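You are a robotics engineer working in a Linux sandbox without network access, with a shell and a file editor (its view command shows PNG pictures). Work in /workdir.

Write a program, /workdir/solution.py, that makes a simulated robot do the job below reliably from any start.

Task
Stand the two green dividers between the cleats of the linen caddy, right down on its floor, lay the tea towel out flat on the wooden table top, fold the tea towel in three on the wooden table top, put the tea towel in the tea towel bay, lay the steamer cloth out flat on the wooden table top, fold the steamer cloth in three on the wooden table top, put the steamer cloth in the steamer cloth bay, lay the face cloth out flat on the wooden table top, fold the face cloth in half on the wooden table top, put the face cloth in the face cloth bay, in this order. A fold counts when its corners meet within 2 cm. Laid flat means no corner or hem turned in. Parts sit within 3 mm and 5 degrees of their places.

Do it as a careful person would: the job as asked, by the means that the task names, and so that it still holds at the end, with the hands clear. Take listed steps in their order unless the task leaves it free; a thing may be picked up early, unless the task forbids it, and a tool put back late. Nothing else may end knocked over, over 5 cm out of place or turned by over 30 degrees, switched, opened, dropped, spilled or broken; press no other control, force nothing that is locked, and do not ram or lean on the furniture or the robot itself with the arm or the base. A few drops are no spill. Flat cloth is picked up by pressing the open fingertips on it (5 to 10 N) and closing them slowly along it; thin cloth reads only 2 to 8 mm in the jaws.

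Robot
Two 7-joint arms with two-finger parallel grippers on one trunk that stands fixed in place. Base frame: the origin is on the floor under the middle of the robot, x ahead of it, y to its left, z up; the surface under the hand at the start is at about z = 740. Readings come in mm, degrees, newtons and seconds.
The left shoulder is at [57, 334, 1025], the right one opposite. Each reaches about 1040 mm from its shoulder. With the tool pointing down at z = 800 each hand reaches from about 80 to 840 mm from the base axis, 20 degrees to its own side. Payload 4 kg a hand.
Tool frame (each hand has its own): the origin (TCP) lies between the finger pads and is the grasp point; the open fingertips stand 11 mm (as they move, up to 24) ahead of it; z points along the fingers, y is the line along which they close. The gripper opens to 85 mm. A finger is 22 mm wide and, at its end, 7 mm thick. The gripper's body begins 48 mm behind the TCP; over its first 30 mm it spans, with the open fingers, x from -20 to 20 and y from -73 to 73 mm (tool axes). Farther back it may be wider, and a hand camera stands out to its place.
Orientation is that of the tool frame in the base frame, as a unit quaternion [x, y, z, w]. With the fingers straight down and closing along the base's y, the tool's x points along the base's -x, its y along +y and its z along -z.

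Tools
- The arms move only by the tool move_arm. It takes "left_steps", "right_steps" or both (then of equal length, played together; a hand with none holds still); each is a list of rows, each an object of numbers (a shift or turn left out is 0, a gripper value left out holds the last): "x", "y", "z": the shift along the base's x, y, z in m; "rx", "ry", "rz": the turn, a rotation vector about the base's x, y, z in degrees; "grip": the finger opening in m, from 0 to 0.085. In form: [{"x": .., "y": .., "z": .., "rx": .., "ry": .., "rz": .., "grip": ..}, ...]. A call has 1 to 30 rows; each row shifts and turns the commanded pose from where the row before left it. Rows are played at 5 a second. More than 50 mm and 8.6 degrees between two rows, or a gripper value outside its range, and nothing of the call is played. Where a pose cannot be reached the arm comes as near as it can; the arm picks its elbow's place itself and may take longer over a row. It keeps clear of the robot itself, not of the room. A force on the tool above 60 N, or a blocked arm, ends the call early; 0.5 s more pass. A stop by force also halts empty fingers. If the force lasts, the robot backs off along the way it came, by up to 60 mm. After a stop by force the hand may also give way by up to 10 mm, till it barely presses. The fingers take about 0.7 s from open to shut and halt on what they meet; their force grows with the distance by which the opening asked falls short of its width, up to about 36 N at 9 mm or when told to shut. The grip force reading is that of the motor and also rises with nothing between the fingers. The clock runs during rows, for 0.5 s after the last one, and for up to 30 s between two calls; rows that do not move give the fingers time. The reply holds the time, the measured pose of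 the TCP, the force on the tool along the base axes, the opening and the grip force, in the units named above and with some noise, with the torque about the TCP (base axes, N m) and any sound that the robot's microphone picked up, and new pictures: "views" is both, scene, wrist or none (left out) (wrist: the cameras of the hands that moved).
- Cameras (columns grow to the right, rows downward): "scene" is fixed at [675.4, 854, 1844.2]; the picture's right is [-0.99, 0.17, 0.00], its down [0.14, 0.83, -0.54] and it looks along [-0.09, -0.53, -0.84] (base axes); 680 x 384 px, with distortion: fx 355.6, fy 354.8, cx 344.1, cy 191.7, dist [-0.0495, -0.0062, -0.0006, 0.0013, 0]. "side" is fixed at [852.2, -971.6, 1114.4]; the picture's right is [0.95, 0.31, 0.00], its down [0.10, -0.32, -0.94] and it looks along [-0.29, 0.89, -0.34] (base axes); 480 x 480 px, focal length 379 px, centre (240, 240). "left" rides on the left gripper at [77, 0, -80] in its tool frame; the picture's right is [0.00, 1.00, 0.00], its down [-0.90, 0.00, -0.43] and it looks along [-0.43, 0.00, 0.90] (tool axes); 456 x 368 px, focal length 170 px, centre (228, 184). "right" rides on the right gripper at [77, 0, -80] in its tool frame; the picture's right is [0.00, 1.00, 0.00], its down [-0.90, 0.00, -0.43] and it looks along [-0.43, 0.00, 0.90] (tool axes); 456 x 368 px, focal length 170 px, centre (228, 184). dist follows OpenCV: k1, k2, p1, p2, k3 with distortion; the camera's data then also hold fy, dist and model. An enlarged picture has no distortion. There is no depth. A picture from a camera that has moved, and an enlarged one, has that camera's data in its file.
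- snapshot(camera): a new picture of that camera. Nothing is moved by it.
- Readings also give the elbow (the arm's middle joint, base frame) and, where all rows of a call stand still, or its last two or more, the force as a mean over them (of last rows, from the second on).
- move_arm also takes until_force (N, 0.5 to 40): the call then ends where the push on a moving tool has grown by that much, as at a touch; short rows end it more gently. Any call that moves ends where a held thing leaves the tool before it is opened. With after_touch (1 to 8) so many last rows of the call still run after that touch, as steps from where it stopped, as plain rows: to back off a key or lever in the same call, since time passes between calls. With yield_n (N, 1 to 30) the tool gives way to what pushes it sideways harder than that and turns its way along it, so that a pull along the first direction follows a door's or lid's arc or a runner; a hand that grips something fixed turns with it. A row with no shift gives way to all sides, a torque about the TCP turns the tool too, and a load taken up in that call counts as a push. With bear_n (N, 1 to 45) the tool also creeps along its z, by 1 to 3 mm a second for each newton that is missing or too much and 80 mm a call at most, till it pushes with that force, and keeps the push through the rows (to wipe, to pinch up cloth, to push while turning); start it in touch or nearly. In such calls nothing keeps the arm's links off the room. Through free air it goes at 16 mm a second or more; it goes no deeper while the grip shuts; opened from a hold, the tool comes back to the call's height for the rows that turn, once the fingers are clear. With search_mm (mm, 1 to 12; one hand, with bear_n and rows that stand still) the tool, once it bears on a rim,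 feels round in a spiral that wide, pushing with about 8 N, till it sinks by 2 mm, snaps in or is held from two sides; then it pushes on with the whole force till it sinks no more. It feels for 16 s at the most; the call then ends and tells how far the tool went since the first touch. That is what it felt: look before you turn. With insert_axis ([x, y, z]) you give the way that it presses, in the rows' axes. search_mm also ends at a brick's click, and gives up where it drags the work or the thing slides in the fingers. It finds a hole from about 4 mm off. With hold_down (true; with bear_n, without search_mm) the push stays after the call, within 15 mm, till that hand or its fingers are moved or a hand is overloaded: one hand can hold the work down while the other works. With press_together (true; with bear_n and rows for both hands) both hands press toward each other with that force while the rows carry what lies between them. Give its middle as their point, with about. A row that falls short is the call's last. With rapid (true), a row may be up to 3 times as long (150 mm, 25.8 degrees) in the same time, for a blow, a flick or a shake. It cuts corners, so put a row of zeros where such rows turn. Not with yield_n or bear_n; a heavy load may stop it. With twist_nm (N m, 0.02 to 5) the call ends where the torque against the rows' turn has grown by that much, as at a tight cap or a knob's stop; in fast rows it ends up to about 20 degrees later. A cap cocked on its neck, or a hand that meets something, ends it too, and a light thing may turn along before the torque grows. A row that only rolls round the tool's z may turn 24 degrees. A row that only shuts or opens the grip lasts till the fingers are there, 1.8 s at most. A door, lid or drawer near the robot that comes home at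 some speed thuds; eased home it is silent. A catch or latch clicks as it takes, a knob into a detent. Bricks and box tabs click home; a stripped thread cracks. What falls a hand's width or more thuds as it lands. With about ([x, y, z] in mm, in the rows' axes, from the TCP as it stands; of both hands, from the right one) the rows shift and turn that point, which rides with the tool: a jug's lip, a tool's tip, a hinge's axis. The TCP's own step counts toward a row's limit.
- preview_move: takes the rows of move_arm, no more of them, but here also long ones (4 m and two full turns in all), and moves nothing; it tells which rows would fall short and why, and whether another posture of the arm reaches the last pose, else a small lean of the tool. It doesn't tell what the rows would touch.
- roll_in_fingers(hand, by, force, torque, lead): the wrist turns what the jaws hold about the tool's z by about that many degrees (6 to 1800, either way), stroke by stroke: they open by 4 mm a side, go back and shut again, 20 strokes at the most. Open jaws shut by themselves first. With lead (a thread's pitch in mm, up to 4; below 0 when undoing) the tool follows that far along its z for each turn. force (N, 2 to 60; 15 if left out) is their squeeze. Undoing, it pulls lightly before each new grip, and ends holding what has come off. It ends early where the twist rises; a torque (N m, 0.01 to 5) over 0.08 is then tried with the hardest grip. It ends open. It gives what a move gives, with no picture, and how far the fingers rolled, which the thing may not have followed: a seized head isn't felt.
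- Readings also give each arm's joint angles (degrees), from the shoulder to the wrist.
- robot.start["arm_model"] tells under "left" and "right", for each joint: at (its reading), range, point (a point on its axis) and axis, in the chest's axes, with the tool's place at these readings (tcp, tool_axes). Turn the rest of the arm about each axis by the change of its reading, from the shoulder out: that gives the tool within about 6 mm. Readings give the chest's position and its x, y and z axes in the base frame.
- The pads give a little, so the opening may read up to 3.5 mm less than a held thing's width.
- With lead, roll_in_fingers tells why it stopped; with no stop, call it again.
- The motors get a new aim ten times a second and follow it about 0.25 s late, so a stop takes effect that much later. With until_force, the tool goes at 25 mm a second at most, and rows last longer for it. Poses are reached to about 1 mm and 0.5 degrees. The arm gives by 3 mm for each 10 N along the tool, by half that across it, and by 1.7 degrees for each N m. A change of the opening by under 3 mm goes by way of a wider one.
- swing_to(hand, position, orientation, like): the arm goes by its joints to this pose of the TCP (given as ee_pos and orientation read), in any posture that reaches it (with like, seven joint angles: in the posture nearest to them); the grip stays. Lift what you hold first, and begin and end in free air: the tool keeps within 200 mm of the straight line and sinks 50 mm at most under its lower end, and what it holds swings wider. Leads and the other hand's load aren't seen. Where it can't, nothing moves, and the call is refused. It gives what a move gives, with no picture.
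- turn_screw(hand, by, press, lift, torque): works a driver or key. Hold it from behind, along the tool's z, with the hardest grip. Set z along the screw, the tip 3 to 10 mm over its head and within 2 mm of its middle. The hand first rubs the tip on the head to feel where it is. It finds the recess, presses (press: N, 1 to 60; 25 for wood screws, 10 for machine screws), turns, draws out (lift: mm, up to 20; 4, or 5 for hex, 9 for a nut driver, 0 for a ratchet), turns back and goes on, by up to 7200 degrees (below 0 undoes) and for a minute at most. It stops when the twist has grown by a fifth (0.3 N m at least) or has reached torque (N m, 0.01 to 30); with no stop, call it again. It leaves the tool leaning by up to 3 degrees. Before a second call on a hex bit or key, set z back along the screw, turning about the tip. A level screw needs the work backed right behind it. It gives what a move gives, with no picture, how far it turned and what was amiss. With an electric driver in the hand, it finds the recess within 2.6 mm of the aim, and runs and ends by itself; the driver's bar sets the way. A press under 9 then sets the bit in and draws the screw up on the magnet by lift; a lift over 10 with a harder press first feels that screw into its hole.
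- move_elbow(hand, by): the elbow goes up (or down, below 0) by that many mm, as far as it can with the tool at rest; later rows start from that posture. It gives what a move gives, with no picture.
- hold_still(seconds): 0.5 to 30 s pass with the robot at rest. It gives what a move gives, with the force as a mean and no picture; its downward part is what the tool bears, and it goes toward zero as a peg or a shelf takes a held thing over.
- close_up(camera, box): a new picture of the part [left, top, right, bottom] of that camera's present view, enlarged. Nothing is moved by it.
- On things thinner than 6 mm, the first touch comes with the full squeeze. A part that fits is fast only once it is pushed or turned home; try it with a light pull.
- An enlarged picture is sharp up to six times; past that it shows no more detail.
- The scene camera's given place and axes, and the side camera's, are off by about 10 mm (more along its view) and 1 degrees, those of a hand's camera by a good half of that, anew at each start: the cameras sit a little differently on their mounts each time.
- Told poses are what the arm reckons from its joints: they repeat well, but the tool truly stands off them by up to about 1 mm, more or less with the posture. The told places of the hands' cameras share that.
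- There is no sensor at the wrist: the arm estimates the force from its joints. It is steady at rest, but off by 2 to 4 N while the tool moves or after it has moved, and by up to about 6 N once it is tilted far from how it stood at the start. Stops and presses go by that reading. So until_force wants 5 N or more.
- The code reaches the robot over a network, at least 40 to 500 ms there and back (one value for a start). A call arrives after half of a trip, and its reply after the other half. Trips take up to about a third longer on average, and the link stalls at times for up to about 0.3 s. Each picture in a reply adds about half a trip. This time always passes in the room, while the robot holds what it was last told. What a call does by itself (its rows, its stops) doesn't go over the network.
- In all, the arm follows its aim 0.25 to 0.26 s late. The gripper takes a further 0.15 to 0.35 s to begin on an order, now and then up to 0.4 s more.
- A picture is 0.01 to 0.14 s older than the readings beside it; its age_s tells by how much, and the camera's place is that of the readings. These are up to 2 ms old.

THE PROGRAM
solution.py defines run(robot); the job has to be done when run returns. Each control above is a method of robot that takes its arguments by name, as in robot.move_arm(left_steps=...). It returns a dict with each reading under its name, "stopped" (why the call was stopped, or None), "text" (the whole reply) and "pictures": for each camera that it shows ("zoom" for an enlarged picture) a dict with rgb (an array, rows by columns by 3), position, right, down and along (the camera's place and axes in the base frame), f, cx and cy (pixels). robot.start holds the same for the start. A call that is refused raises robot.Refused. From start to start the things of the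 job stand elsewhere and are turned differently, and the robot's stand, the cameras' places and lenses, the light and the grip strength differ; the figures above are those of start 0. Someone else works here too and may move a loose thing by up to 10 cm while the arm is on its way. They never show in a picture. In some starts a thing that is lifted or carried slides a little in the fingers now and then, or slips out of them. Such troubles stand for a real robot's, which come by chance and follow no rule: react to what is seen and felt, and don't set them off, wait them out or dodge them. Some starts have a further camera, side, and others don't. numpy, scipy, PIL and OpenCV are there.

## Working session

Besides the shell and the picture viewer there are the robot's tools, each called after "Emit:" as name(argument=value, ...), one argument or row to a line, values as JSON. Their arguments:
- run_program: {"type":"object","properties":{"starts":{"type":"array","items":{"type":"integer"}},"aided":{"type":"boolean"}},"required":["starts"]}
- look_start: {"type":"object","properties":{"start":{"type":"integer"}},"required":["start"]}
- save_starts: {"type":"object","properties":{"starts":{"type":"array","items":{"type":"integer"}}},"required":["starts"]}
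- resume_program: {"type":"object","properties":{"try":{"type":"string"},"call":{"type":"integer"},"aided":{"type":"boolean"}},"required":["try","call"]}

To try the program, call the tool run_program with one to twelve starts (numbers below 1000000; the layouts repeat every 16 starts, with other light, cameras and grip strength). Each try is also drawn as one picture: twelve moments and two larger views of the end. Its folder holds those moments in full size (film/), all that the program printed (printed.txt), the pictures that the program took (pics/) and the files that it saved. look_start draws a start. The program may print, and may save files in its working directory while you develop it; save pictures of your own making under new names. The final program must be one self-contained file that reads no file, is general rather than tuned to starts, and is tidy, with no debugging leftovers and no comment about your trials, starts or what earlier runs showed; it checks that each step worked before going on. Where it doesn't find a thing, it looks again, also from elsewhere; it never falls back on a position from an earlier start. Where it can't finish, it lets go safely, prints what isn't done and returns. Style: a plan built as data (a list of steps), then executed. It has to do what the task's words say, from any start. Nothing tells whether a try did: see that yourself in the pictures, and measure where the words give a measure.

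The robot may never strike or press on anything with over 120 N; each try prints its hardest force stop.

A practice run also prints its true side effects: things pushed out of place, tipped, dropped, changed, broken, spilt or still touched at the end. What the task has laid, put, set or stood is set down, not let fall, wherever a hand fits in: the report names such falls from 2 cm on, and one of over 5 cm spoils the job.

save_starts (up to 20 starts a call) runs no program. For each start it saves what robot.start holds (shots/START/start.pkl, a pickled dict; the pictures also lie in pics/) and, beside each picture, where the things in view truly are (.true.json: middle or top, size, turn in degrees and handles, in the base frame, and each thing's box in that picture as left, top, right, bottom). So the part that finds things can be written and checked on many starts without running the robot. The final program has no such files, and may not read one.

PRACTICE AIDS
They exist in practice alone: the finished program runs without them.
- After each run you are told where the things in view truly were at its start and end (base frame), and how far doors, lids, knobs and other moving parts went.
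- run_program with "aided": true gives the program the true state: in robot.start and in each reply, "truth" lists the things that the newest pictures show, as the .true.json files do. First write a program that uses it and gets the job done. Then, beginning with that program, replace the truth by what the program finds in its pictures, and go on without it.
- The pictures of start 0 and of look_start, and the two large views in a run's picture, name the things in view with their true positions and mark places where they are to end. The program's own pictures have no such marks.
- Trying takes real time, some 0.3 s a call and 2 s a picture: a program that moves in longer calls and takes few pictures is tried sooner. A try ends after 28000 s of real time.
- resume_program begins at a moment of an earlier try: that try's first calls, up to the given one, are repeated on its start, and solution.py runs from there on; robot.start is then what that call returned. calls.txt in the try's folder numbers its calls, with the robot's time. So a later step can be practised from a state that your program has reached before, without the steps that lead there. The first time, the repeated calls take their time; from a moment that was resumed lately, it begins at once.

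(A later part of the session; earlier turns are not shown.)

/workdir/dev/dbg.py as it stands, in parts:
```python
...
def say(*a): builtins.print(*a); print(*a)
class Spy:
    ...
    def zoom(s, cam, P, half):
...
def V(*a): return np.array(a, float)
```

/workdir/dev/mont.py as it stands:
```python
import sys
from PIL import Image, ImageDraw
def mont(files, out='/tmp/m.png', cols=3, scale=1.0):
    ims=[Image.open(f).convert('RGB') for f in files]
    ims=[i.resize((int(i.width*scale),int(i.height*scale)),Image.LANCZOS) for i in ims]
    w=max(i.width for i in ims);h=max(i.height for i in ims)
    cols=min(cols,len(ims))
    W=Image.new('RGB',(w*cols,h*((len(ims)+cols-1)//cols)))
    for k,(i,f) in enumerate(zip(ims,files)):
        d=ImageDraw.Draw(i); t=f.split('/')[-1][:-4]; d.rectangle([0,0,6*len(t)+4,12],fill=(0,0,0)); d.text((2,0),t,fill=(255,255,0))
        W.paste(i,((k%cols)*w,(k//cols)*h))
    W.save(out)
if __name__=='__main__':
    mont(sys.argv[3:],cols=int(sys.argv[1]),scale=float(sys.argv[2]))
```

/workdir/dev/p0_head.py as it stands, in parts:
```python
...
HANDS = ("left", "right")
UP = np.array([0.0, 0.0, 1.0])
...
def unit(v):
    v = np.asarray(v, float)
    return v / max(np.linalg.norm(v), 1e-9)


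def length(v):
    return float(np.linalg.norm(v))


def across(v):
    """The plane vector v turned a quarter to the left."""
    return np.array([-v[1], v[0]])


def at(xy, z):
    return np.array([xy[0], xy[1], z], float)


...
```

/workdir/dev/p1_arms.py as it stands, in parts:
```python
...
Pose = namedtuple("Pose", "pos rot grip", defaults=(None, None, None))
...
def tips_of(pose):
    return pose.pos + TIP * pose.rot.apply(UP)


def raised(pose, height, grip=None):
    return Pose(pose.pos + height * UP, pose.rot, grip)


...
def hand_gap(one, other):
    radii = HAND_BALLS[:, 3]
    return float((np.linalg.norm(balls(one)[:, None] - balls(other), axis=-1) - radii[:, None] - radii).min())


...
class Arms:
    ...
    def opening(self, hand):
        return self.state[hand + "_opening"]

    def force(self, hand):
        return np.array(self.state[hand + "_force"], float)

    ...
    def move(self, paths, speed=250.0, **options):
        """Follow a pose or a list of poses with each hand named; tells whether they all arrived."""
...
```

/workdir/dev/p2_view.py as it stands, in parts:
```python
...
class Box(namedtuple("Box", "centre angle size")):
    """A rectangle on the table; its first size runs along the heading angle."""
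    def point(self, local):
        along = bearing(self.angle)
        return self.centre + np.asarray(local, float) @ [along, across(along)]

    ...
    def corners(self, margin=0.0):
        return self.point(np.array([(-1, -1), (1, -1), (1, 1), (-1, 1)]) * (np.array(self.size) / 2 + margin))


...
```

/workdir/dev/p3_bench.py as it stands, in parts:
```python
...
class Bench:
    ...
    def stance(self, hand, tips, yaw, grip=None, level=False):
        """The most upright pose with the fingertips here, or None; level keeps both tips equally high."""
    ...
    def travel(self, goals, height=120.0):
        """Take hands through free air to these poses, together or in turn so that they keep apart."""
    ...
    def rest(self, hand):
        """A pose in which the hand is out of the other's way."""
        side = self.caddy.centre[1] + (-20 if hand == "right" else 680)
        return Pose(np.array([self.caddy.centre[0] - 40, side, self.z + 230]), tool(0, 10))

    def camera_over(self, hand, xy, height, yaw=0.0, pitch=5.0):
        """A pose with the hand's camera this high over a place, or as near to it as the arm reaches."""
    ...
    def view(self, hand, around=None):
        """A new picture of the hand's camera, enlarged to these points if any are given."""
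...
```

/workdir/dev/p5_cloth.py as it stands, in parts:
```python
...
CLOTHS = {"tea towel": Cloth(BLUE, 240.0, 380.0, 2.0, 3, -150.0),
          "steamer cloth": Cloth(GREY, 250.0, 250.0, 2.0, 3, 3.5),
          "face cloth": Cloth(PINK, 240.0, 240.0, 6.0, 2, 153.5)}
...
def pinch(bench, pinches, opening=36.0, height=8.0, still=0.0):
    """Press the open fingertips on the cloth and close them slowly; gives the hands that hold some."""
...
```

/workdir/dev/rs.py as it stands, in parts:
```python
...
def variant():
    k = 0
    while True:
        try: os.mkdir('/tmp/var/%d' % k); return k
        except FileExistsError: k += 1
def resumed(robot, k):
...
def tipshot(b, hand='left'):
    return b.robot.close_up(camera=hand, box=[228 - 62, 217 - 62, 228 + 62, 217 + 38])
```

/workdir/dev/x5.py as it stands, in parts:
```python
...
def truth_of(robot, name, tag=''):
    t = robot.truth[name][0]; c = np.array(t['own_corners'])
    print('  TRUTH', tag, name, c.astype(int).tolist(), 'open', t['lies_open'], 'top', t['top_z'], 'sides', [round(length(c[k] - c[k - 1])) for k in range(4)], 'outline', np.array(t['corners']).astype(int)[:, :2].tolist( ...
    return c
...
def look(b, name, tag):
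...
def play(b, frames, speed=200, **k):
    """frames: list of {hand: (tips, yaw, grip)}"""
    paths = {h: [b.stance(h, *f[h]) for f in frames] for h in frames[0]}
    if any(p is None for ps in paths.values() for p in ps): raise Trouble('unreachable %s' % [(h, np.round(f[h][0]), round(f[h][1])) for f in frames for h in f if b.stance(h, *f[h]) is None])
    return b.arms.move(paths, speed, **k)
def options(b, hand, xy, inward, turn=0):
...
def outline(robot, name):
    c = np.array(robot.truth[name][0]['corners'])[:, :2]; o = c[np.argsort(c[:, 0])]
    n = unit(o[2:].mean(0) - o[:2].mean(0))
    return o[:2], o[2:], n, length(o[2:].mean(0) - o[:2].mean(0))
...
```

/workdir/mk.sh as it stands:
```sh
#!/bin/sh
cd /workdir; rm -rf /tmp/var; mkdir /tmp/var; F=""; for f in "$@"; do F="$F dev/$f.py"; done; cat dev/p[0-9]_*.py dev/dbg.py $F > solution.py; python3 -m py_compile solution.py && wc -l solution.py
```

Emit:
resume_program(
  try="006_start1",
  call=82,
  aided=true,
)

```text
start 1: the program ran to its end; ended at 191 s after 20 calls; force stops 0; side effects: none; picture: runs/011_start1/film.png
truly, at the start (base frame, mm): caddy divider middle [426.0, 251.0, 761.0], turned -7.0 degrees; caddy divider middle [562.0, 132.0, 761.0], turned 7.0 degrees; tea towel middle [367.0, 515.0, 755.0], its own corners [[320.0, 645.0, 767.0], [302.0, 588.0, 742.0], [484.0, 471.0, 741.0], [397.0, 474.0, 757.0]], 25% lying open; wooden table top top [601.0, 300.0, 740.0], turned -90.0 degrees; tea towel bay top [384.0, -110.0, 746.0], turned -90.0 degrees; steamer cloth middle [616.0, 584.0, 759.0], its own corners [[567.0, 629.0, 741.0], [621.0, 532.0, 741.0], [577.0, 552.0, 796.0], [621.0, 700.0, 741.0]], 25% lying open; steamer cloth bay top [538.0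, -110.0, 746.0], turned -90.0 degrees; face cloth middle [761.0, 302.0, 759.0], its own corners [[675.0, 337.0, 743.0], [718.0, 263.0, 744.0], [882.0, 239.0, 743.0], [752.0, 400.0, 745.0]], 37% lying open; face cloth bay top [688.0, -110.0, 746.0], turned -90.0 degrees; orange t-shirt middle [607.0, -513.0, 778.0], its own corners (two of the hem, then the upper outer ends) [[591.0, -556.0, 746.0], [594.0, -490.0, 746.0], [590.0, -423.0, 746.0], [646.0, -571.0, 746.0]], the middle of its top edge [611.0, -476.0, 793.0], 18% lying open; washing basket middle [503.0, -505.0, 777.0], turned -90.0 degrees; orange t-shirt middle [405.0, -494.0, 777.0], its own corners (two of the hem, then the upper outer ends) [[335.0, -496.0, 747.0], [396.0, -497.0, 746.0], [435.0, -591.0, 746.0], [348.0, -416.0, 751.0]], the middle of its top edge [490.0, -493.0, 748.0], 19% lying open; linen caddy middle [534.0, -110.0, 762.0], turned -90.0 degrees
truly, at the end (base frame, mm): caddy divider middle [473.0, -111.0, 767.0], turned 90.0 degrees; caddy divider middle [603.0, -109.0, 767.0], turned 90.0 degrees; tea towel middle [367.0, 515.0, 755.0], its own corners [[320.0, 645.0, 767.0], [302.0, 588.0, 742.0], [480.0, 471.0, 741.0], [396.0, 474.0, 758.0]], 25% lying open; wooden table top top [601.0, 300.0, 740.0], turned -90.0 degrees; tea towel bay top [385.0, -110.0, 746.0], turned -90.0 degrees; steamer cloth middle [462.0, 223.0, 746.0], its own corners [[360.0, 345.0, 751.0], [345.0, 98.0, 742.0], [580.0, 153.0, 741.0], [580.0, 337.0, 741.0]], 80% lying open; steamer cloth bay top [538.0, -110.0, 746.0], turned -90.0 degrees; face cloth middle [768.0, 302.0, 759.0], its own corners [[672.0, 330.0, 743.0], [737.0, 246.0, 743.0], [902.0, 243.0, 743.0], [751.0, 399.0, 745.0]], 40%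 lying open; face cloth bay top [688.0, -110.0, 746.0], turned -90.0 degrees; linen caddy middle [535.0, -110.0, 762.0], turned -90.0 degrees; orange t-shirt middle [405.0, -494.0, 777.0], its own corners (two of the hem, then the upper outer ends) [[335.0, -496.0, 747.0], [396.0, -497.0, 746.0], [435.0, -591.0, 746.0], [348.0, -416.0, 751.0]], the middle of its top edge [490.0, -493.0, 748.0], 19% lying open; washing basket middle [503.0, -505.0, 777.0], turned -90.0 degrees; orange t-shirt middle [607.0, -513.0, 778.0], its own corners (two of the hem, then the upper outer ends) [[591.0, -556.0, 746.0], [594.0, -490.0, 746.0], [590.0, -423.0, 746.0], [646.0, -571.0, 746.0]], the middle of its top edge [611.0, -476.0, 793.0], 18% lying open
4 y 11 24 30 0 iron /workdir/runs/011_start1 6647
HELD [4.8, 5.1] [2, 2]
[[360, 345, 751], [345, 98, 742], [580, 153, 741], [580, 337, 741]] 0.8 6760
```

Emit:
resume_program(
  try="006_start1",
  call=82,
  aided=true,
)

```text
start 1: the program ran to its end; ended at 191 s after 20 calls; force stops 0; side effects: none; picture: runs/012_start1/film.png
truly, at the start (base frame, mm): caddy divider middle [426.0, 251.0, 761.0], turned -7.0 degrees; caddy divider middle [562.0, 132.0, 761.0], turned 7.0 degrees; tea towel middle [367.0, 515.0, 755.0], its own corners [[320.0, 645.0, 767.0], [302.0, 588.0, 742.0], [484.0, 471.0, 741.0], [397.0, 474.0, 757.0]], 25% lying open; wooden table top top [601.0, 300.0, 740.0], turned -90.0 degrees; tea towel bay top [384.0, -110.0, 746.0], turned -90.0 degrees; steamer cloth middle [616.0, 584.0, 759.0], its own corners [[567.0, 629.0, 741.0], [621.0, 532.0, 741.0], [577.0, 552.0, 796.0], [621.0, 700.0, 741.0]], 25% lying open; steamer cloth bay top [538.0, -110.0, 746.0],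 turned -90.0 degrees; face cloth middle [761.0, 302.0, 759.0], its own corners [[675.0, 337.0, 743.0], [718.0, 263.0, 744.0], [882.0, 239.0, 743.0], [752.0, 400.0, 745.0]], 37% lying open; face cloth bay top [688.0, -110.0, 746.0], turned -90.0 degrees; orange t-shirt middle [607.0, -513.0, 778.0], its own corners (two of the hem, then the upper outer ends) [[591.0, -556.0, 746.0], [594.0, -490.0, 746.0], [590.0, -423.0, 746.0], [646.0, -571.0, 746.0]], the middle of its top edge [611.0, -476.0, 793.0], 18% lying open; washing basket middle [503.0, -505.0, 777.0], turned -90.0 degrees; orange t-shirt middle [405.0, -494.0, 777.0], its own corners (two of the hem, then the upper outer ends) [[335.0, -496.0, 747.0], [396.0, -497.0, 746.0], [435.0, -591.0, 746.0], [348.0, -416.0, 751.0]], the middle of its top edge [490.0, -493.0, 748.0], 19% lying open; linen caddy middle [534.0, -110.0, 762.0], turned -90.0 degrees
truly, at the end (base frame, mm): caddy divider middle [473.0, -111.0, 767.0], turned 90.0 degrees; caddy divider middle [603.0, -109.0, 767.0], turned 90.0 degrees; tea towel middle [367.0, 515.0, 755.0], its own corners [[320.0, 645.0, 767.0], [302.0, 588.0, 742.0], [480.0, 471.0, 741.0], [396.0, 474.0, 758.0]], 25% lying open; wooden table top top [601.0, 300.0, 740.0], turned -90.0 degrees; tea towel bay top [385.0, -110.0, 746.0], turned -90.0 degrees; steamer cloth middle [428.0, 297.0, 753.0], its own corners [[365.0, 260.0, 770.0], [303.0, 273.0, 741.0], [413.0, 333.0, 740.0], [558.0, 304.0, 742.0]], 39% lying open; steamer cloth bay top [538.0, -110.0, 746.0], turned -90.0 degrees; face cloth middle [768.0, 302.0, 759.0], its own corners [[672.0, 330.0, 743.0], [737.0, 246.0, 743.0], [902.0, 243.0, 743.0], [751.0, 399.0, 745.0]], 40% lying open; face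 cloth bay top [688.0, -110.0, 746.0], turned -90.0 degrees; linen caddy middle [535.0, -110.0, 762.0], turned -90.0 degrees; orange t-shirt middle [405.0, -494.0, 777.0], its own corners (two of the hem, then the upper outer ends) [[335.0, -496.0, 747.0], [396.0, -497.0, 746.0], [435.0, -591.0, 746.0], [348.0, -416.0, 751.0]], the middle of its top edge [490.0, -493.0, 748.0], 19% lying open; washing basket middle [503.0, -505.0, 777.0], turned -90.0 degrees; orange t-shirt middle [607.0, -513.0, 778.0], its own corners (two of the hem, then the upper outer ends) [[591.0, -556.0, 746.0], [594.0, -490.0, 746.0], [590.0, -423.0, 746.0], [646.0, -571.0, 746.0]], the middle of its top edge [611.0, -476.0, 793.0], 18% lying open
5 diag 22 22 30 0 iron /workdir/runs/012_start1 6802
HELD [1.5, 0.0] [-44, 46]
[[365, 260, 770], [303, 273, 741], [413, 333, 740], [558, 304, 742]] 0.39 6935
```

```bash
cd /workdir; grep -h TRUTH runs/01[012]_start1/log.txt | cut -c1-135; for r in 010 011 012; do ls runs/${r}_start1/pics/*.png | tail -5; done > /tmp/f; python3 dev/mont.py 5 0.6 $(cat /tmp/f)
```

```text
  TRUTH LOOK before steamer cloth [[313, 339, 753], [318, 98, 744], [562, 93, 741], [554, 345, 741]] open 0.93 top 753.0 sides [241, 24
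  TRUTH pinched steamer cloth [[339, 354, 753], [327, 108, 743], [549, 92, 741], [550, 344, 741]] open 0.87 top 760.0 sides [212, 246, 
  TRUTH hang steamer cloth [[296, 358, 800], [291, 114, 782], [320, 91, 983], [317, 341, 976]] open 0.14 top 1007.0 sides [178, 245, 20
  TRUTH landed steamer cloth [[355, 355, 754], [347, 106, 743], [560, 93, 741], [551, 337, 741]] open 0.84 top 763.0 sides [197, 249, 2
  TRUTH LOOK after steamer cloth [[356, 359, 753], [344, 112, 743], [585, 95, 741], [570, 341, 742]] open 0.89 top 758.0 sides [215, 24
  TRUTH LOOK before steamer cloth [[313, 339, 753], [318, 98, 744], [562, 93, 741], [554, 345, 741]] open 0.93 top 753.0 sides [241, 24
  TRUTH pinched steamer cloth [[315, 341, 753], [318, 97, 743], [560, 114, 741], [560, 326, 741]] open 0.9 top 760.0 sides [246, 244, 2
  TRUTH hang steamer cloth [[270, 341, 793], [281, 101, 788], [338, 130, 986], [342, 317, 984]] open 0.29 top 1008.0 sides [206, 240, 2
  TRUTH landed steamer cloth [[358, 345, 751], [335, 100, 742], [577, 138, 741], [579, 314, 740]] open 0.82 top 768.0 sides [223, 246, 
  TRUTH LOOK after steamer cloth [[360, 345, 751], [345, 98, 742], [580, 153, 741], [580, 337, 741]] open 0.8 top 768.0 sides [220, 248
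  TRUTH LOOK before steamer cloth [[313, 339, 753], [318, 98, 744], [562, 93, 741], [554, 345, 741]] open 0.93 top 753.0 sides [241, 24
  TRUTH pinched steamer cloth [[319, 338, 753], [322, 96, 743], [566, 99, 741], [547, 339, 740]] open 0.93 top 760.0 sides [228, 242, 2
  TRUTH hang steamer cloth [[212, 341, 818], [304, 272, 743], [333, 331, 796], [323, 318, 977]] open 0.16 top 1004.0 sides [195, 137, 8
  TRUTH landed steamer cloth [[364, 262, 773], [303, 273, 741], [412, 333, 740], [551, 311, 741]] open 0.38 top 781.0 sides [196, 70, 1
  TRUTH LOOK after steamer cloth [[365, 260, 770], [303, 273, 741], [413, 333, 740], [558, 304, 742]] open 0.39 top 778.0 sides [200, 7
```

View /tmp/m.png

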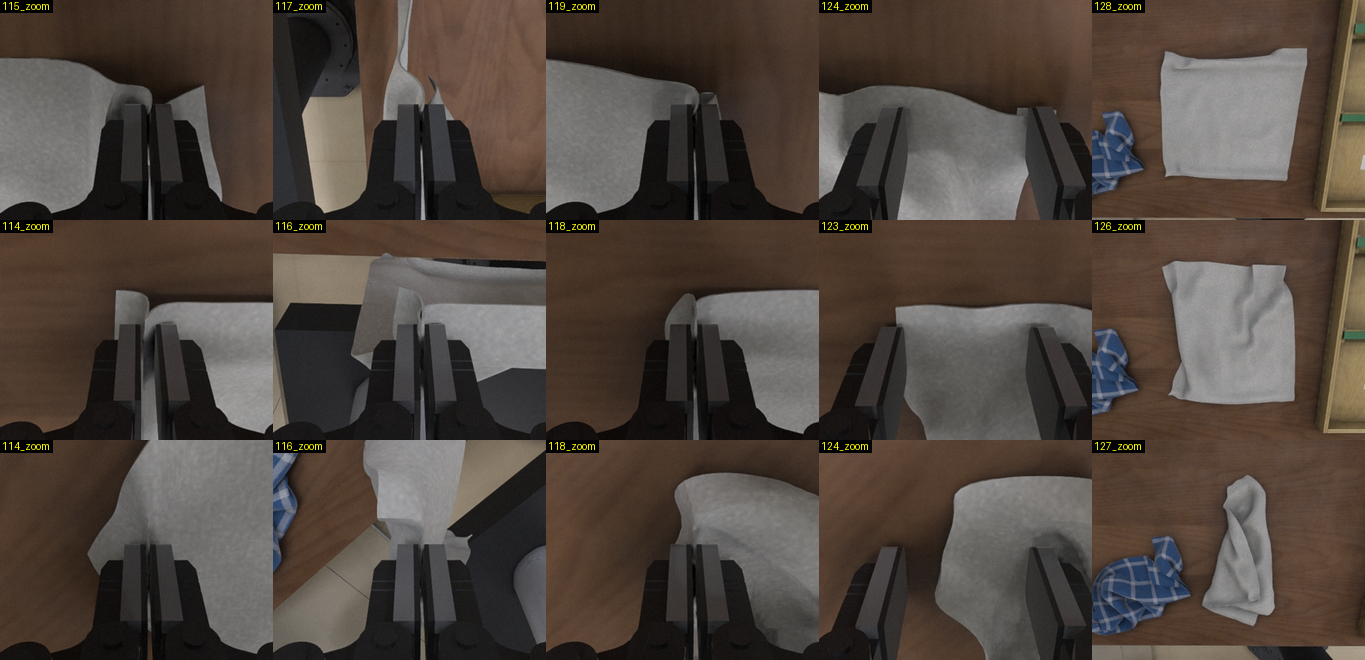

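```bash
cd /workdir; cat > dev/e7.py <<'E'
LOOKS = '/workdir/runs/006_start1/looks.pkl'
def tipz(g): return math.sqrt(57 ** 2 - (g / 2 - 6) ** 2) - 56.7
def best_pair(b, xys, ins):
    best = None
    for (c1, p1, P1), (c2, p2, P2) in itertools.product(options(b, 'left', xys[0], ins[0])[:6], options(b, 'right', xys[1], ins[1])[:6]):
        if hand_gap(P1, P2) > 12 and (best is None or c1 + c2 < best[0]): best = (c1 + c2, p1, p2)
    return {'left': best[1], 'right': best[2]}
def touch(b, hands, force):
    for _ in range(4):
        b.arms.move({h: [Pose()] * 3 for h in hands}, bear_n=force)
        if min(b.arms.force(h)[2] for h in hands) > 0.6 * force: break
def spread(b, ps, wide, force):
    arms = b.arms
    arms.move({h: [Pose(arms.aim[h].pos - at(p.inward, 0) * g / 2 - tipz(g) * UP, None, float(g)) for g in np.linspace(0, wide, 7)[1:]] for h, p in ps.items()}, bear_n=force)
def smooth(b, ps, wide=44, force=5):
    poses = {h: b.stance(h, at(p.xy, b.z), p.yaw, level=True) for h, p in ps.items()}
    b.travel({h: raised(P, 45, 0.0) for h, P in poses.items()}, 50)
    b.arms.move({h: raised(P, 5) for h, P in poses.items()}, 150)
    touch(b, poses, force); tipshot(b)
    spread(b, ps, wide, force); tipshot(b)
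    b.arms.move({h: raised(b.arms.aim[h], 45) for h in poses})
def run(robot):
    K = variant(); t0 = time.time()
    robot, b = resumed(robot, 1); name = 'steamer cloth'; cl = CLOTHS[name]; X = V(1, 0); Y = V(0, 1)
    c = look(b, name, 'before')[:, :2]
    smooth(b, best_pair(b, [c[0] + (30, -12), c[1] + (30, 14)], [X, X]))
    c = look(b, name, 'smoothed')[:, :2]
    m = (c[0] + c[1]) / 2
    smooth(b, {'left': options(b, 'left', m + (30, 0), X)[0][1]})
    d = unit(V(-1, -1)); smooth(b, {'left': options(b, 'left', c[3] + 34 * d, d)[0][1]})
    c = look(b, name, 'smoothed2')[:, :2]
    A, B = c[0] + (c[3] - c[0]) / 3 - 13 * Y, c[1] + (c[2] - c[1]) / 3 + 13 * Y
    n = unit(c[3] + c[2] - c[0] - c[1]); L = 250
    ps = best_pair(b, [A, B], [n, n])
    pinch(b, ps, 32, 5, 1.0); say('HELD', [b.arms.opening(h) for h in HANDS]); tipshot(b); truth_of(robot, name, 'pinched')
    run_ = 2 * L / 3 - 16 - 16; ell = run_ / 2
    F = lambda s, z, g=None: {h: (at(p.xy + n * (16 + s), b.z + z), p.yaw, g) for h, p in ps.items()}
    play(b, [F(0.2 * run_, 0.45 * ell), F(0.4 * run_, 0.8 * ell), F(0.6 * run_, 0.8 * ell), F(0.85 * run_, 0.4 * ell + 4), F(0.97 * run_, 16), F(run_, 9)], 120)
    tipshot(b); truth_of(robot, name, 'landed')
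    play(b, [F(run_, 9, 12.), F(run_ + 6, 10, 24.), F(run_ + 20, 12), F(run_ + 24, 5)], 40)
    tipshot(b); truth_of(robot, name, 'pressed')
    play(b, [F(run_ + 24, 60)])
    look(b, name, 'folded')
    near, far, n, W = outline(robot, name); ends = sorted([(near[i] + far[np.argmin(np.abs(far[:, 1] - near[i][1]))]) / 2 for i in (0, 1)], key=lambda p: -p[1])
    e = unit(ends[0] - ends[1])
    ps = best_pair(b, [ends[0] - 32 * e, ends[1] + 32 * e], [-e, e])
    pinch(b, ps, 44, 12, 1.0); say('HELD', [b.arms.opening(h) for h in HANDS]); tipshot(b); truth_of(robot, name, 'pinched')
    mid = (ends[0] + ends[1]) / 2; gap = length(tips_of(b.arms.aim['left']) - tips_of(b.arms.aim['right']))
    G = lambda xy, z, g=None: {h: (at(xy + s * Y * gap / 2, b.z + z), ps[h].yaw, g) for h, s in (('left', 1), ('right', -1))}
    bay = b.caddy.point((cl.bay, 0))
    play(b, [G(mid, 100)], 120); tipshot(b); robot.zoom('scene', at(mid, b.z + 80), 170); truth_of(robot, name, 'lifted')
    play(b, [G(bay, 100), G(bay, 16)], 150); tipshot(b); truth_of(robot, name, 'in')
    touch(b, HANDS, 5); spread(b, ps, 44, 5); tipshot(b)
    b.arms.move({h: raised(b.arms.aim[h], 80) for h in HANDS})
    b.travel({'left': b.rest('left'), 'right': b.camera_over('right', bay, 300)})
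    b.view('right', np.insert(Box(bay, 0, (300, 340)).corners(), 2, b.z, 1)); truth_of(robot, name, 'stowed')
E
./mk.sh x5 rs e7
```

```text
968 solution.py
```

Emit:
resume_program(
  try="006_start1",
  call=82,
  aided=true,
)

```text
start 1: the program ran to its end; ended at 242 s after 65 calls; force stops 0; side effects: none; picture: runs/013_start1/film.png
truly, at the start (base frame, mm): caddy divider middle [426.0, 251.0, 761.0], turned -7.0 degrees; caddy divider middle [562.0, 132.0, 761.0], turned 7.0 degrees; tea towel middle [367.0, 515.0, 755.0], its own corners [[320.0, 645.0, 767.0], [302.0, 588.0, 742.0], [484.0, 471.0, 741.0], [397.0, 474.0, 757.0]], 25% lying open; wooden table top top [601.0, 300.0, 740.0], turned -90.0 degrees; tea towel bay top [384.0, -110.0, 746.0], turned -90.0 degrees; steamer cloth middle [616.0, 584.0, 759.0], its own corners [[567.0, 629.0, 741.0], [621.0, 532.0, 741.0], [577.0, 552.0, 796.0], [621.0, 700.0, 741.0]], 25% lying open; steamer cloth bay top [538.0, -110.0, 746.0], turned -90.0 degrees; face cloth middle [761.0, 302.0, 759.0], its own corners [[675.0, 337.0, 743.0], [718.0, 263.0, 744.0], [882.0, 239.0, 743.0], [752.0, 400.0, 745.0]], 37% lying open; face cloth bay top [688.0, -110.0, 746.0], turned -90.0 degrees; orange t-shirt middle [607.0, -513.0, 778.0], its own corners (two of the hem, then the upper outer ends) [[591.0, -556.0, 746.0], [594.0, -490.0, 746.0], [590.0, -423.0, 746.0], [646.0, -571.0, 746.0]], the middle of its top edge [611.0, -476.0, 793.0], 18% lying open; washing basket middle [503.0, -505.0, 777.0], turned -90.0 degrees; orange t-shirt middle [405.0, -494.0, 777.0], its own corners (two of the hem, then the upper outer ends) [[335.0, -496.0, 747.0], [396.0, -497.0, 746.0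], [435.0, -591.0, 746.0], [348.0, -416.0, 751.0]], the middle of its top edge [490.0, -493.0, 748.0], 19% lying open; linen caddy middle [534.0, -110.0, 762.0], turned -90.0 degrees
truly, at the end (base frame, mm): caddy divider middle [473.0, -111.0, 767.0], turned 90.0 degrees; caddy divider middle [603.0, -109.0, 767.0], turned 90.0 degrees; tea towel middle [367.0, 515.0, 755.0], its own corners [[320.0, 645.0, 767.0], [302.0, 588.0, 742.0], [480.0, 471.0, 741.0], [396.0, 474.0, 758.0]], 25% lying open; wooden table top top [601.0, 300.0, 740.0], turned -90.0 degrees; tea towel bay top [385.0, -110.0, 746.0], turned -90.0 degrees; steamer cloth middle [535.0, -100.0, 755.0], its own corners [[496.0, 12.0, 754.0], [490.0, -226.0, 747.0], [597.0, -104.0, 747.0], [553.0, -4.0, 751.0]], 32% lying open; steamer cloth bay top [538.0, -110.0, 746.0], turned -90.0 degrees; face cloth middle [768.0, 302.0, 759.0], its own corners [[672.0, 330.0, 743.0], [737.0, 246.0, 743.0], [902.0, 243.0, 743.0], [751.0, 399.0, 745.0]], 40% lying open; face cloth bay top [688.0, -110.0, 746.0], turned -90.0 degrees; linen caddy middle [535.0, -110.0, 762.0], turned -90.0 degrees; orange t-shirt middle [405.0, -494.0, 777.0], its own corners (two of the hem, then the upper outer ends) [[335.0, -496.0, 747.0], [396.0, -497.0, 746.0], [435.0, -591.0, 746.0], [348.0, -416.0, 751.0]], the middle of its top edge [490.0, -493.0, 748.0], 19% lying open; washing basket middle [503.0, -505.0, 777.0], turned -90.0 degrees
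HELD [2.1, 1.5]
HELD [3.6, 8.1]
```

```bash
cd /workdir; R=$(ls -d runs/*_start1 | tail -1); grep -h "TRUTH\|STOP\|!" $R/log.txt | cut -c1-225; grep bear $R/log.txt | cut -c1-60 | tr '\n' ' ' | cut -c1-1500; python3 dev/mont.py 5 0.6 $(ls $R/pics/*.png | tail -19)
```

```text
  TRUTH LOOK before steamer cloth [[313, 339, 753], [318, 98, 744], [562, 93, 741], [554, 345, 741]] open 0.93 top 753.0 sides [241, 241, 244, 252] outline [[562, 93], [554, 345], [313, 339], [318, 98]]
  TRUTH LOOK smoothed steamer cloth [[280, 344, 747], [285, 99, 741], [531, 90, 741], [526, 342, 741]] open 0.96 top 752.0 sides [246, 245, 246, 252] outline [[531, 90], [526, 342], [280, 344], [285, 99]]
  TRUTH LOOK smoothed2 steamer cloth [[254, 346, 747], [270, 98, 741], [499, 87, 741], [506, 343, 741]] open 0.95 top 753.0 sides [252, 249, 229, 256] outline [[499, 87], [506, 343], [254, 346], [257, 97]]
  TRUTH pinched steamer cloth [[281, 347, 747], [282, 96, 742], [500, 87, 741], [506, 343, 741]] open 0.86 top 764.0 sides [225, 251, 218, 256] outline [[500, 87], [506, 343], [281, 347], [282, 96]]
  TRUTH landed steamer cloth [[413, 341, 757], [409, 91, 741], [514, 84, 741], [505, 340, 741]] open 0.39 top 760.0 sides [93, 251, 105, 256] outline [[514, 84], [505, 340], [413, 341], [409, 91]]
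  TRUTH pressed steamer cloth [[417, 341, 761], [413, 91, 741], [516, 85, 740], [507, 340, 741]] open 0.38 top 761.0 sides [92, 251, 103, 255] outline [[516, 85], [507, 340], [417, 341], [413, 91]]
  TRUTH LOOK folded steamer cloth [[417, 341, 761], [413, 91, 741], [516, 85, 741], [506, 340, 741]] open 0.38 top 761.0 sides [91, 251, 103, 255] outline [[516, 85], [506, 340], [417, 341], [413, 91]]
  TRUTH pinched steamer cloth [[434, 315, 758], [424, 110, 748], [517, 118, 744], [505, 307, 741]] open 0.27 top 779.0 sides [73, 205, 93, 189] outline [[517, 118], [505, 307], [434, 315], [424, 110]]
  TRUTH lifted steamer cloth [[435, 316, 843], [421, 116, 823], [515, 122, 741], [475, 326, 790]] open 0.27 top 863.0 sides [67, 201, 125, 214] outline [[515, 122], [475, 326], [435, 316], [421, 116]]
  TRUTH in steamer cloth [[509, -8, 759], [498, -214, 747], [597, -99, 748], [551, -13, 758]] open 0.27 top 783.0 sides [42, 207, 152, 98] outline [[552, -208], [578, -26], [509, -8], [498, -214]]
  TRUTH stowed steamer cloth [[496, 12, 754], [490, -226, 747], [597, -104, 747], [553, -4, 751]] open 0.32 top 777.0 sides [59, 238, 162, 109] outline [[576, -12], [496, 12], [490, -226], [547, -229]]
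  #5 t=163.6 real=21 move_arm 3 {'bear_n': 5} L [343.2, 327.   #6 t=164.8 real=27 move_arm 3 {'bear_n': 5} L [343.3, 327.   #7 t=166.0 real=32 move_arm 3 {'bear_n': 5} L [343.5, 327.   #9 t=167.9 real=41 move_arm 6 {'bear_n': 5} L [321.7, 327.   #16 t=178.2 real=71 move_arm 3 {'bear_n': 5} L [311.3, 222   #17 t=179.4 real=77 move_arm 3 {'bear_n': 5} L [311.7, 221   #19 t=181.3 real=88 move_arm 6 {'bear_n': 5} L [289.1, 221   #24 t=186.8 real=107 move_arm 3 {'bear_n': 5} L [502.0, 31   #25 t=188.0 real=114 move_arm 3 {'bear_n': 5} L [502.3, 31   #27 t=190.0 real=124 move_arm 6 {'bear_n': 5} L [517.6, 33   #34 t=199.7 real=160 move_arm 3 {'bear_n': 7} L [338.4, 33   #35 t=200.9 real=167 move_arm 3 {'bear_n': 7} L [338.5, 33   #36 t=202.9 real=180 move_arm 7 {'bear_n': 7} L [354.3, 33   #48 t=222.5 real=293 move_arm 3 {'bear_n': 7} L [461.1, 30   #49 t=223.7 real=302 move_arm 3 {'bear_n': 7} L [461.0, 30   #50 t=224.9 real=313 move_arm 3 {'bear_n': 7} L [461.3, 30   #51 t=227.3 real=341 move_arm 9 {'bear_n': 7} L [462.6, 28   #60 t=235.2 real=420 move_arm 3 {'bear_n': 5} L [537.6, -3   #61 t=236.9 real=439 move_arm 6 {'bear_n': 5} L [537.4, -1 
```

View /tmp/m.png

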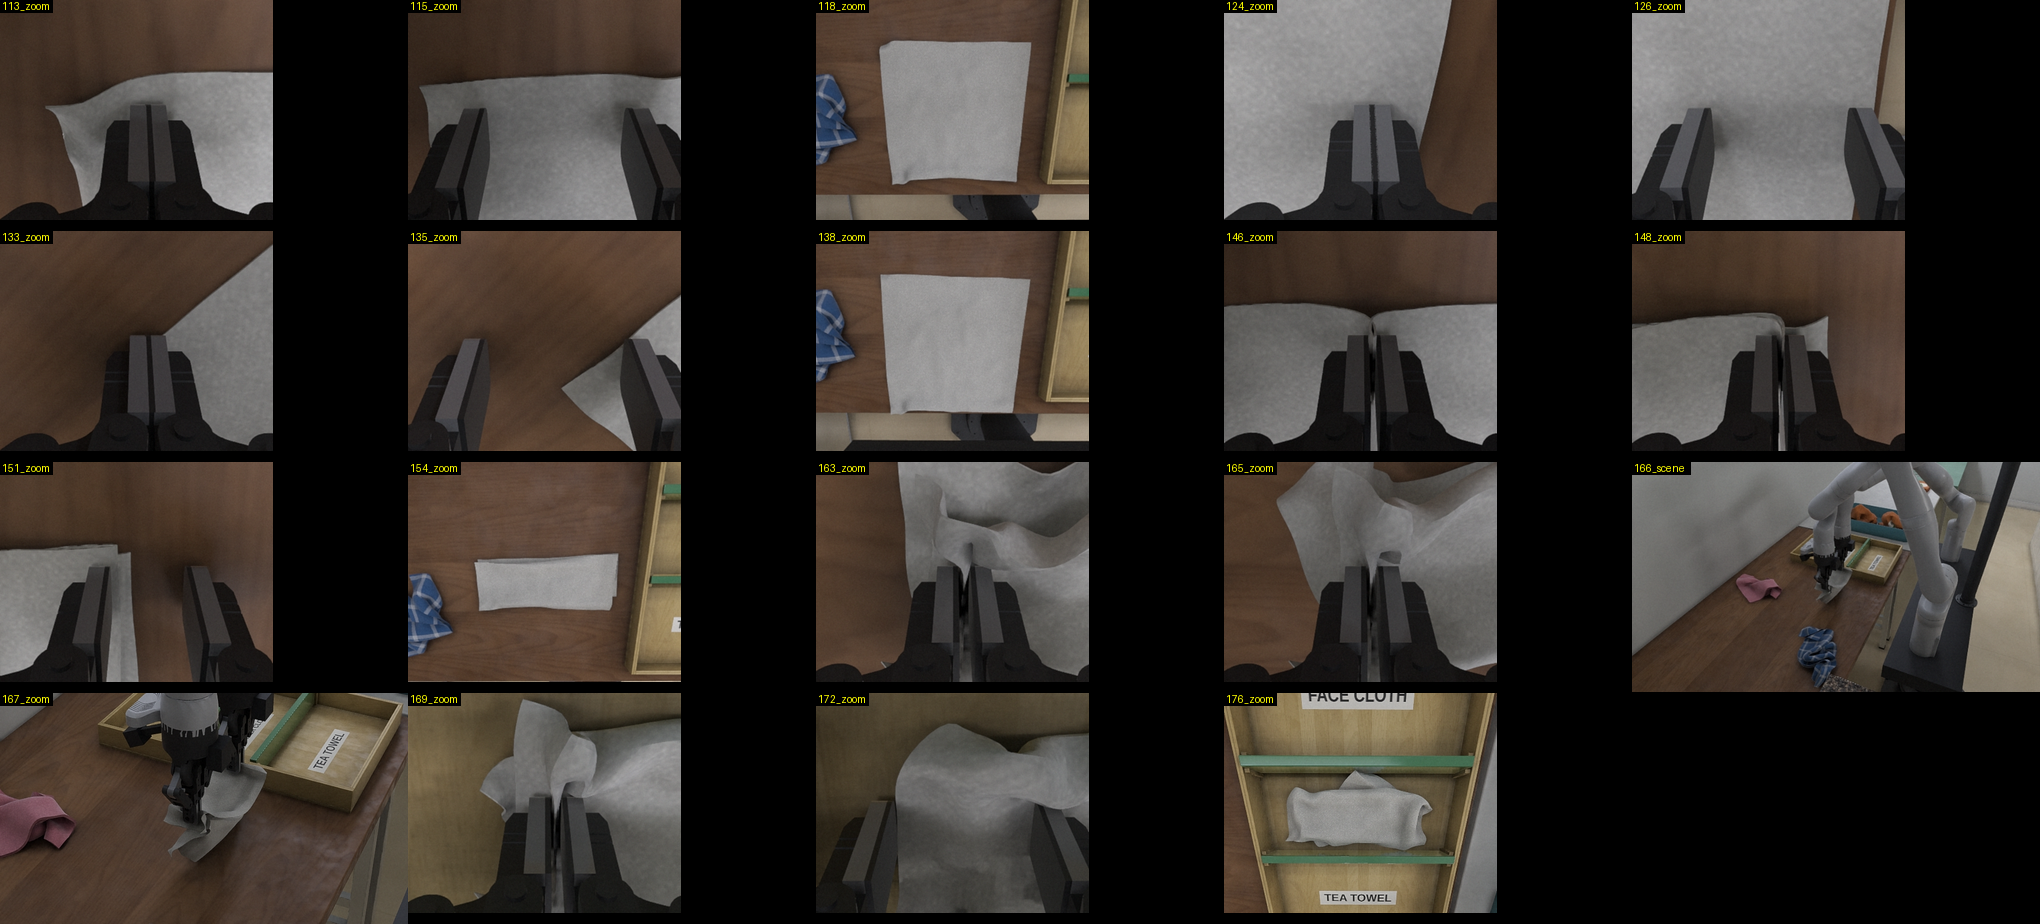

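```bash
cd /workdir; grep -n "" runs/013_start1/calls.txt | sed -n '122,132p' | cut -c1-150; grep -n "^  #4[2-8]" runs/013_start1/log.txt | cut -c1-260; grep -n "^  #5[01]" runs/013_start1/log.txt | cut -c1-260; grep -n "^  #3[5-7]" runs/013_start1/log.txt | cut -c1-260
```

```text
122:122 206.5 s close_up
123:123 213.2 s move_arm
124:124 213.3 s close_up
125:125 214.3 s move_arm
126:126 217.8 s move_arm
127:127 217.8 s close_up
128:128 220.3 s move_arm
129:129 221.3 s move_arm
130:130 222.5 s move_arm
131:131 223.7 s move_arm
132:132 224.9 s move_arm
38:  #43 t=214.3 real=261 move_arm 2  L [512.8, 327.1, 822.0] F[0.3, -0.8, -2.4] o24.0/0 j[10, 36, 14, 103, -12, 43, -77] | R [521.6, 100.4, 820.1] F[-0.4, 0.1, -1.4] o23.7/0 j[36, 57, -16, 59, 14, 66, 37]
39:  #44 t=217.8 real=273 move_arm 14  L [438.6, 212.7, 1122.5] F[1.4, -0.5, 1.1] o85.2/0 j[16, 8, -2, 84, 2, 84, -18] | R [494.8, -131.1, 967.0] F[-0.1, 1.4, 0.5] o23.7/0 j[31, 21, 6, 97, 3, 53, -28]
41:  #46 t=220.3 real=283 move_arm 8  L [461.4, 308.8, 827.6] F[0.1, 0.5, 1.4] o44.4/0 j[4, 30, 1, 112, -1, 38, -3] | R [464.3, 119.1, 825.3] F[-1.0, 1.4, 0.1] o43.5/0 j[49, 52, 2, 67, -2, 61, -46]
42:  #47 t=221.3 real=286 move_arm 2  L [462.0, 308.3, 775.0] F[1.4, -0.2, 1.6] o44.4/0 j[4, 37, 1, 114, -1, 29, -2] | R [464.3, 118.6, 773.0] F[0.1, -0.3, 0.7] o44.1/0 j[49, 56, 2, 70, -2, 55, -46]
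43:  #48 t=222.5 real=293 move_arm 3 {'bear_n': 7} L [461.1, 308.6, 769.8] F[1.5, -0.6, 2.0] o44.4/0 j[4, 38, 1, 115, -1, 28, -2] | R [464.6, 118.2, 764.3] F[-0.7, -0.5, 3.2] o44.1/1 j[49, 56, 2, 70, -2, 54, -46]
45:  #50 t=224.9 real=313 move_arm 3 {'bear_n': 7} L [461.3, 308.4, 764.0] F[0.5, -0.1, 6.4] o44.4/0 j[4, 38, 1, 115, -1, 27, -3] | R [464.8, 118.6, 763.9] F[-1.7, -1.6, 7.1] o44.1/1 j[49, 56, 2, 70, -2, 54, -46]
46:  #51 t=227.3 real=341 move_arm 9 {'bear_n': 7} L [462.6, 287.2, 766.4] F[-1.1, 3.2, 6.6] o3.9/8 j[8, 38, 2, 114, -1, 27, -6] | R [466.1, 140.3, 766.4] F[-0.9, -0.6, 7.1] o8.1/40 j[50, 58, 2, 65, -2, 57, -48]
29:  #35 t=200.9 real=167 move_arm 3 {'bear_n': 7} L [338.5, 332.0, 764.6] F[1.7, 0.3, 8.1] o32.7/0 j[4, 32, 6, 138, -15, 11, -72] | R [347.2, 108.6, 764.6] F[-1.2, 0.6, 7.0] o32.4/0 j[48, 49, -14, 90, 16, 43, 20]
30:  #36 t=202.9 real=180 move_arm 7 {'bear_n': 7} L [354.3, 331.2, 765.0] F[-2.0, 0.0, 6.5] o2.1/9 j[5, 32, 7, 135, -15, 13, -73] | R [361.9, 108.8, 765.0] F[-0.9, 0.6, 7.5] o1.5/45 j[47, 50, -14, 88, 16, 44, 21]
31:  #37 t=203.7 real=185 move_arm 1  L [354.0, 331.5, 775.2] F[0.6, 0.3, -0.9] o2.1/9 j[6, 30, 8, 135, -15, 16, -73] | R [362.5, 106.8, 773.1] F[1.9, 1.2, 0.3] o1.5/45 j[46, 49, -15, 87, 15, 46, 22]
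```

```bash
cd /workdir; sed -n '1,/^def run/p' dev/e7.py | head -n -1 > dev/x7.py; cat > dev/e8.py <<'E'
def leaning(b, hand, xy, z, yaw, inward, tilt, grip=None):
    P = b.stance(hand, at(xy, b.z + z), yaw, level=True)
    R = Rotation.from_rotvec(-tilt * at(across(inward), 0), degrees=True)
    return Pose(tips_of(P) + R.apply(P.pos - tips_of(P)), R * P.rot, grip)
def wedge(b, ps, opening, tilt, force=7, height=9):
    """p.xy is where the inner finger's pad stands"""
    arms = b.arms; s, c = math.sin(math.radians(tilt)), math.cos(math.radians(tilt))
    poses = {h: leaning(b, h, p.xy - p.inward * c * opening / 2, (opening / 2 + 7) * s + tipz(opening), p.yaw, p.inward, tilt) for h, p in ps.items()}
    b.travel({h: raised(P, 55, opening) for h, P in poses.items()})
    arms.move({h: raised(P, height) for h, P in poses.items()}, 150)
    touch(b, poses, force)
    steps = [*np.arange(opening - 6, 2.9, -6), 0.0, 0.0, 0.0]
    arms.move({h: [Pose(arms.aim[h].pos + at(p.inward * c, -s) * ((opening - g) / 2 + 0.02 * k) + (tipz(g) - tipz(opening)) * UP, None, float(g)) for k, g in enumerate(steps)] for h, p in ps.items()}, bear_n=force)
    arms.move({h: raised(arms.aim[h], 12, 0.0) for h in poses}, 60)
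def run(robot):
    K = variant()
    robot, b = resumed(robot, 1); name = 'steamer cloth'; cl = CLOTHS[name]; X = V(1, 0); Y = V(0, 1)
    side, opening, inner, tilt, end = [('lead', 32, 42, 0, 25), ('lead', 40, 32, 4, 25), ('trail', 50, 42, 4, 25), ('lead', 40, 24, 18, 25)][K]
    say(K, side, opening, inner, tilt)
    b.view('left')
    near, far, n, W = outline(robot, name)
    edge, n = (far, -n) if side == 'lead' else (near, n)
    A, B = sorted(edge, key=lambda p: -p[1]); e = unit(A - B)
    ps = best_pair(b, [A + inner * n - end * e, B + inner * n + end * e], [n, n])
    wedge(b, ps, opening, tilt); say('HELD', [b.arms.opening(h) for h in HANDS]); tipshot(b); truth_of(robot, name, 'pinched')
    mid = (ps['left'].xy + ps['right'].xy) / 2; gap = length(ps['left'].xy - ps['right'].xy)
    u = -X * np.sign(n[0])
    G = lambda xy, z, g=None: {h: (at(xy + s * Y * gap / 2, b.z + z), ps[h].yaw, g) for h, s in (('left', 1), ('right', -1))}
    bay = b.caddy.point((cl.bay, 0)); free = 83 - min(inner, opening + 7) / 2 - 10
    play(b, [G(mid - 15 * u, 50), G(mid - 30 * u, 140), G(bay - 30 * u, 140)], 150); tipshot(b); truth_of(robot, name, 'lifted')
    play(b, [G(bay - 30 * u, 6 + free + 4), G(bay - 20 * u, 6 + free * 0.85), G(bay + 10 * u, 6 + free * 0.5), G(bay + 22 * u, 14)], 80); tipshot(b); truth_of(robot, name, 'in')
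    play(b, [G(bay + 22 * u, 14, 20.), G(bay + 25 * u, 15), G(bay + 25 * u, 80)], 100)
    b.travel({'left': b.rest('left'), 'right': b.camera_over('right', bay, 300)})
    b.view('right', np.insert(Box(bay, 0, (200, 300)).corners(), 2, b.z, 1)); truth_of(robot, name, 'stowed')
E
./mk.sh x5 rs x7 e8
```

```text
967 solution.py
```

Emit:
resume_program(
  try="013_start1",
  call=127,
  aided=true,
)

```text
start 1: the program ran to its end; ended at 244 s after 15 calls; force stops 0; side effects: none; picture: runs/014_start1/film.png
truly, at the start (base frame, mm): caddy divider middle [426.0, 251.0, 761.0], turned -7.0 degrees; caddy divider middle [562.0, 132.0, 761.0], turned 7.0 degrees; tea towel middle [367.0, 515.0, 755.0], its own corners [[320.0, 645.0, 767.0], [302.0, 588.0, 742.0], [484.0, 471.0, 741.0], [397.0, 474.0, 757.0]], 25% lying open; wooden table top top [601.0, 300.0, 740.0], turned -90.0 degrees; tea towel bay top [384.0, -110.0, 746.0], turned -90.0 degrees; steamer cloth middle [616.0, 584.0, 759.0], its own corners [[567.0, 629.0, 741.0], [621.0, 532.0, 741.0], [577.0, 552.0, 796.0], [621.0, 700.0, 741.0]], 25% lying open; steamer cloth bay top [538.0, -110.0, 746.0], turned -90.0 degrees; face cloth middle [761.0, 302.0, 759.0], its own corners [[675.0, 337.0, 743.0], [718.0, 263.0, 744.0], [882.0, 239.0, 743.0], [752.0, 400.0, 745.0]], 37% lying open; face cloth bay top [688.0, -110.0, 746.0], turned -90.0 degrees; orange t-shirt middle [607.0, -513.0, 778.0], its own corners (two of the hem, then the upper outer ends) [[591.0, -556.0, 746.0], [594.0, -490.0, 746.0], [590.0, -423.0, 746.0], [646.0, -571.0, 746.0]], the middle of its top edge [611.0, -476.0, 793.0], 18% lying open; washing basket middle [503.0, -505.0, 777.0],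 turned -90.0 degrees; orange t-shirt middle [405.0, -494.0, 777.0], its own corners (two of the hem, then the upper outer ends) [[335.0, -496.0, 747.0], [396.0, -497.0, 746.0], [435.0, -591.0, 746.0], [348.0, -416.0, 751.0]], the middle of its top edge [490.0, -493.0, 748.0], 19% lying open; linen caddy middle [534.0, -110.0, 762.0], turned -90.0 degrees
truly, at the end (base frame, mm): caddy divider middle [473.0, -111.0, 767.0], turned 90.0 degrees; caddy divider middle [603.0, -109.0, 767.0], turned 90.0 degrees; tea towel middle [367.0, 515.0, 755.0], its own corners [[320.0, 645.0, 767.0], [302.0, 588.0, 742.0], [480.0, 471.0, 741.0], [396.0, 474.0, 758.0]], 25% lying open; wooden table top top [601.0, 300.0, 740.0], turned -90.0 degrees; tea towel bay top [385.0, -110.0, 746.0], turned -90.0 degrees; steamer cloth middle [529.0, -113.0, 752.0], its own corners [[501.0, 16.0, 759.0], [502.0, -232.0, 752.0], [503.0, -248.0, 747.0], [517.0, 4.0, 746.0]], 39% lying open; steamer cloth bay top [538.0, -110.0, 746.0], turned -90.0 degrees; face cloth middle [768.0, 302.0, 759.0], its own corners [[672.0, 330.0, 743.0], [737.0, 246.0, 743.0], [902.0, 243.0, 743.0], [751.0, 399.0, 745.0]], 40% lying open; face cloth bay top [688.0, -110.0, 746.0], turned -90.0 degrees; linen caddy middle [535.0, -110.0, 762.0], turned -90.0 degrees; orange t-shirt middle [405.0, -494.0, 777.0], its own corners (two of the hem, then the upper outer ends) [[335.0, -496.0, 747.0], [396.0, -497.0, 746.0], [435.0, -591.0, 746.0], [348.0, -416.0, 751.0]], the middle of its top edge [490.0, -493.0, 748.0], 19% lying open; washing basket middle [503.0, -505.0, 777.0], turned -90.0 degrees
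0 lead 32 42 0
HELD [4.5, 3.3]
```

Emit:
resume_program(
  try="013_start1",
  call=127,
  aided=true,
)

```text
start 1: the program ran to its end; ended at 242 s after 15 calls; force stops 0; side effects: none; picture: runs/015_start1/film.png
truly, at the start (base frame, mm): caddy divider middle [426.0, 251.0, 761.0], turned -7.0 degrees; caddy divider middle [562.0, 132.0, 761.0], turned 7.0 degrees; tea towel middle [367.0, 515.0, 755.0], its own corners [[320.0, 645.0, 767.0], [302.0, 588.0, 742.0], [484.0, 471.0, 741.0], [397.0, 474.0, 757.0]], 25% lying open; wooden table top top [601.0, 300.0, 740.0], turned -90.0 degrees; tea towel bay top [384.0, -110.0, 746.0], turned -90.0 degrees; steamer cloth middle [616.0, 584.0, 759.0], its own corners [[567.0, 629.0, 741.0], [621.0, 532.0, 741.0], [577.0, 552.0, 796.0], [621.0, 700.0, 741.0]], 25% lying open; steamer cloth bay top [538.0, -110.0, 746.0], turned -90.0 degrees; face cloth middle [761.0, 302.0, 759.0], its own corners [[675.0, 337.0, 743.0], [718.0, 263.0, 744.0], [882.0, 239.0, 743.0], [752.0, 400.0, 745.0]], 37% lying open; face cloth bay top [688.0, -110.0, 746.0], turned -90.0 degrees; orange t-shirt middle [607.0, -513.0, 778.0], its own corners (two of the hem, then the upper outer ends) [[591.0, -556.0, 746.0], [594.0, -490.0, 746.0], [590.0, -423.0, 746.0], [646.0, -571.0, 746.0]], the middle of its top edge [611.0, -476.0, 793.0], 18% lying open; washing basket middle [503.0, -505.0, 777.0], turned -90.0 degrees; orange t-shirt middle [405.0, -494.0, 777.0], its own corners (two of the hem, then the upper outer ends) [[335.0, -496.0, 747.0], [396.0, -497.0, 746.0], [435.0, -591.0, 746.0], [348.0, -416.0, 751.0]], the middle of its top edge [490.0, -493.0, 748.0], 19% lying open; linen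 caddy middle [534.0, -110.0, 762.0], turned -90.0 degrees
truly, at the end (base frame, mm): caddy divider middle [473.0, -111.0, 767.0], turned 90.0 degrees; caddy divider middle [603.0, -109.0, 767.0], turned 90.0 degrees; tea towel middle [367.0, 515.0, 755.0], its own corners [[320.0, 645.0, 767.0], [302.0, 588.0, 742.0], [480.0, 471.0, 741.0], [396.0, 474.0, 758.0]], 25% lying open; wooden table top top [601.0, 300.0, 740.0], turned -90.0 degrees; tea towel bay top [385.0, -110.0, 746.0], turned -90.0 degrees; steamer cloth middle [539.0, -109.0, 751.0], its own corners [[499.0, 18.0, 769.0], [498.0, -228.0, 747.0], [575.0, -240.0, 747.0], [574.0, 15.0, 747.0]], 35% lying open; steamer cloth bay top [538.0, -110.0, 746.0], turned -90.0 degrees; face cloth middle [768.0, 302.0, 759.0], its own corners [[672.0, 330.0, 743.0], [737.0, 246.0, 743.0], [902.0, 243.0, 743.0], [751.0, 399.0, 745.0]], 40% lying open; face cloth bay top [688.0, -110.0, 746.0], turned -90.0 degrees; linen caddy middle [535.0, -110.0, 762.0], turned -90.0 degrees; orange t-shirt middle [405.0, -494.0, 777.0], its own corners (two of the hem, then the upper outer ends) [[335.0, -496.0, 747.0], [396.0, -497.0, 746.0], [435.0, -591.0, 746.0], [348.0, -416.0, 751.0]], the middle of its top edge [490.0, -493.0, 748.0], 19% lying open; washing basket middle [503.0, -505.0, 777.0], turned -90.0 degrees
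1 lead 40 32 4
HELD [2.7, 3.9]
```

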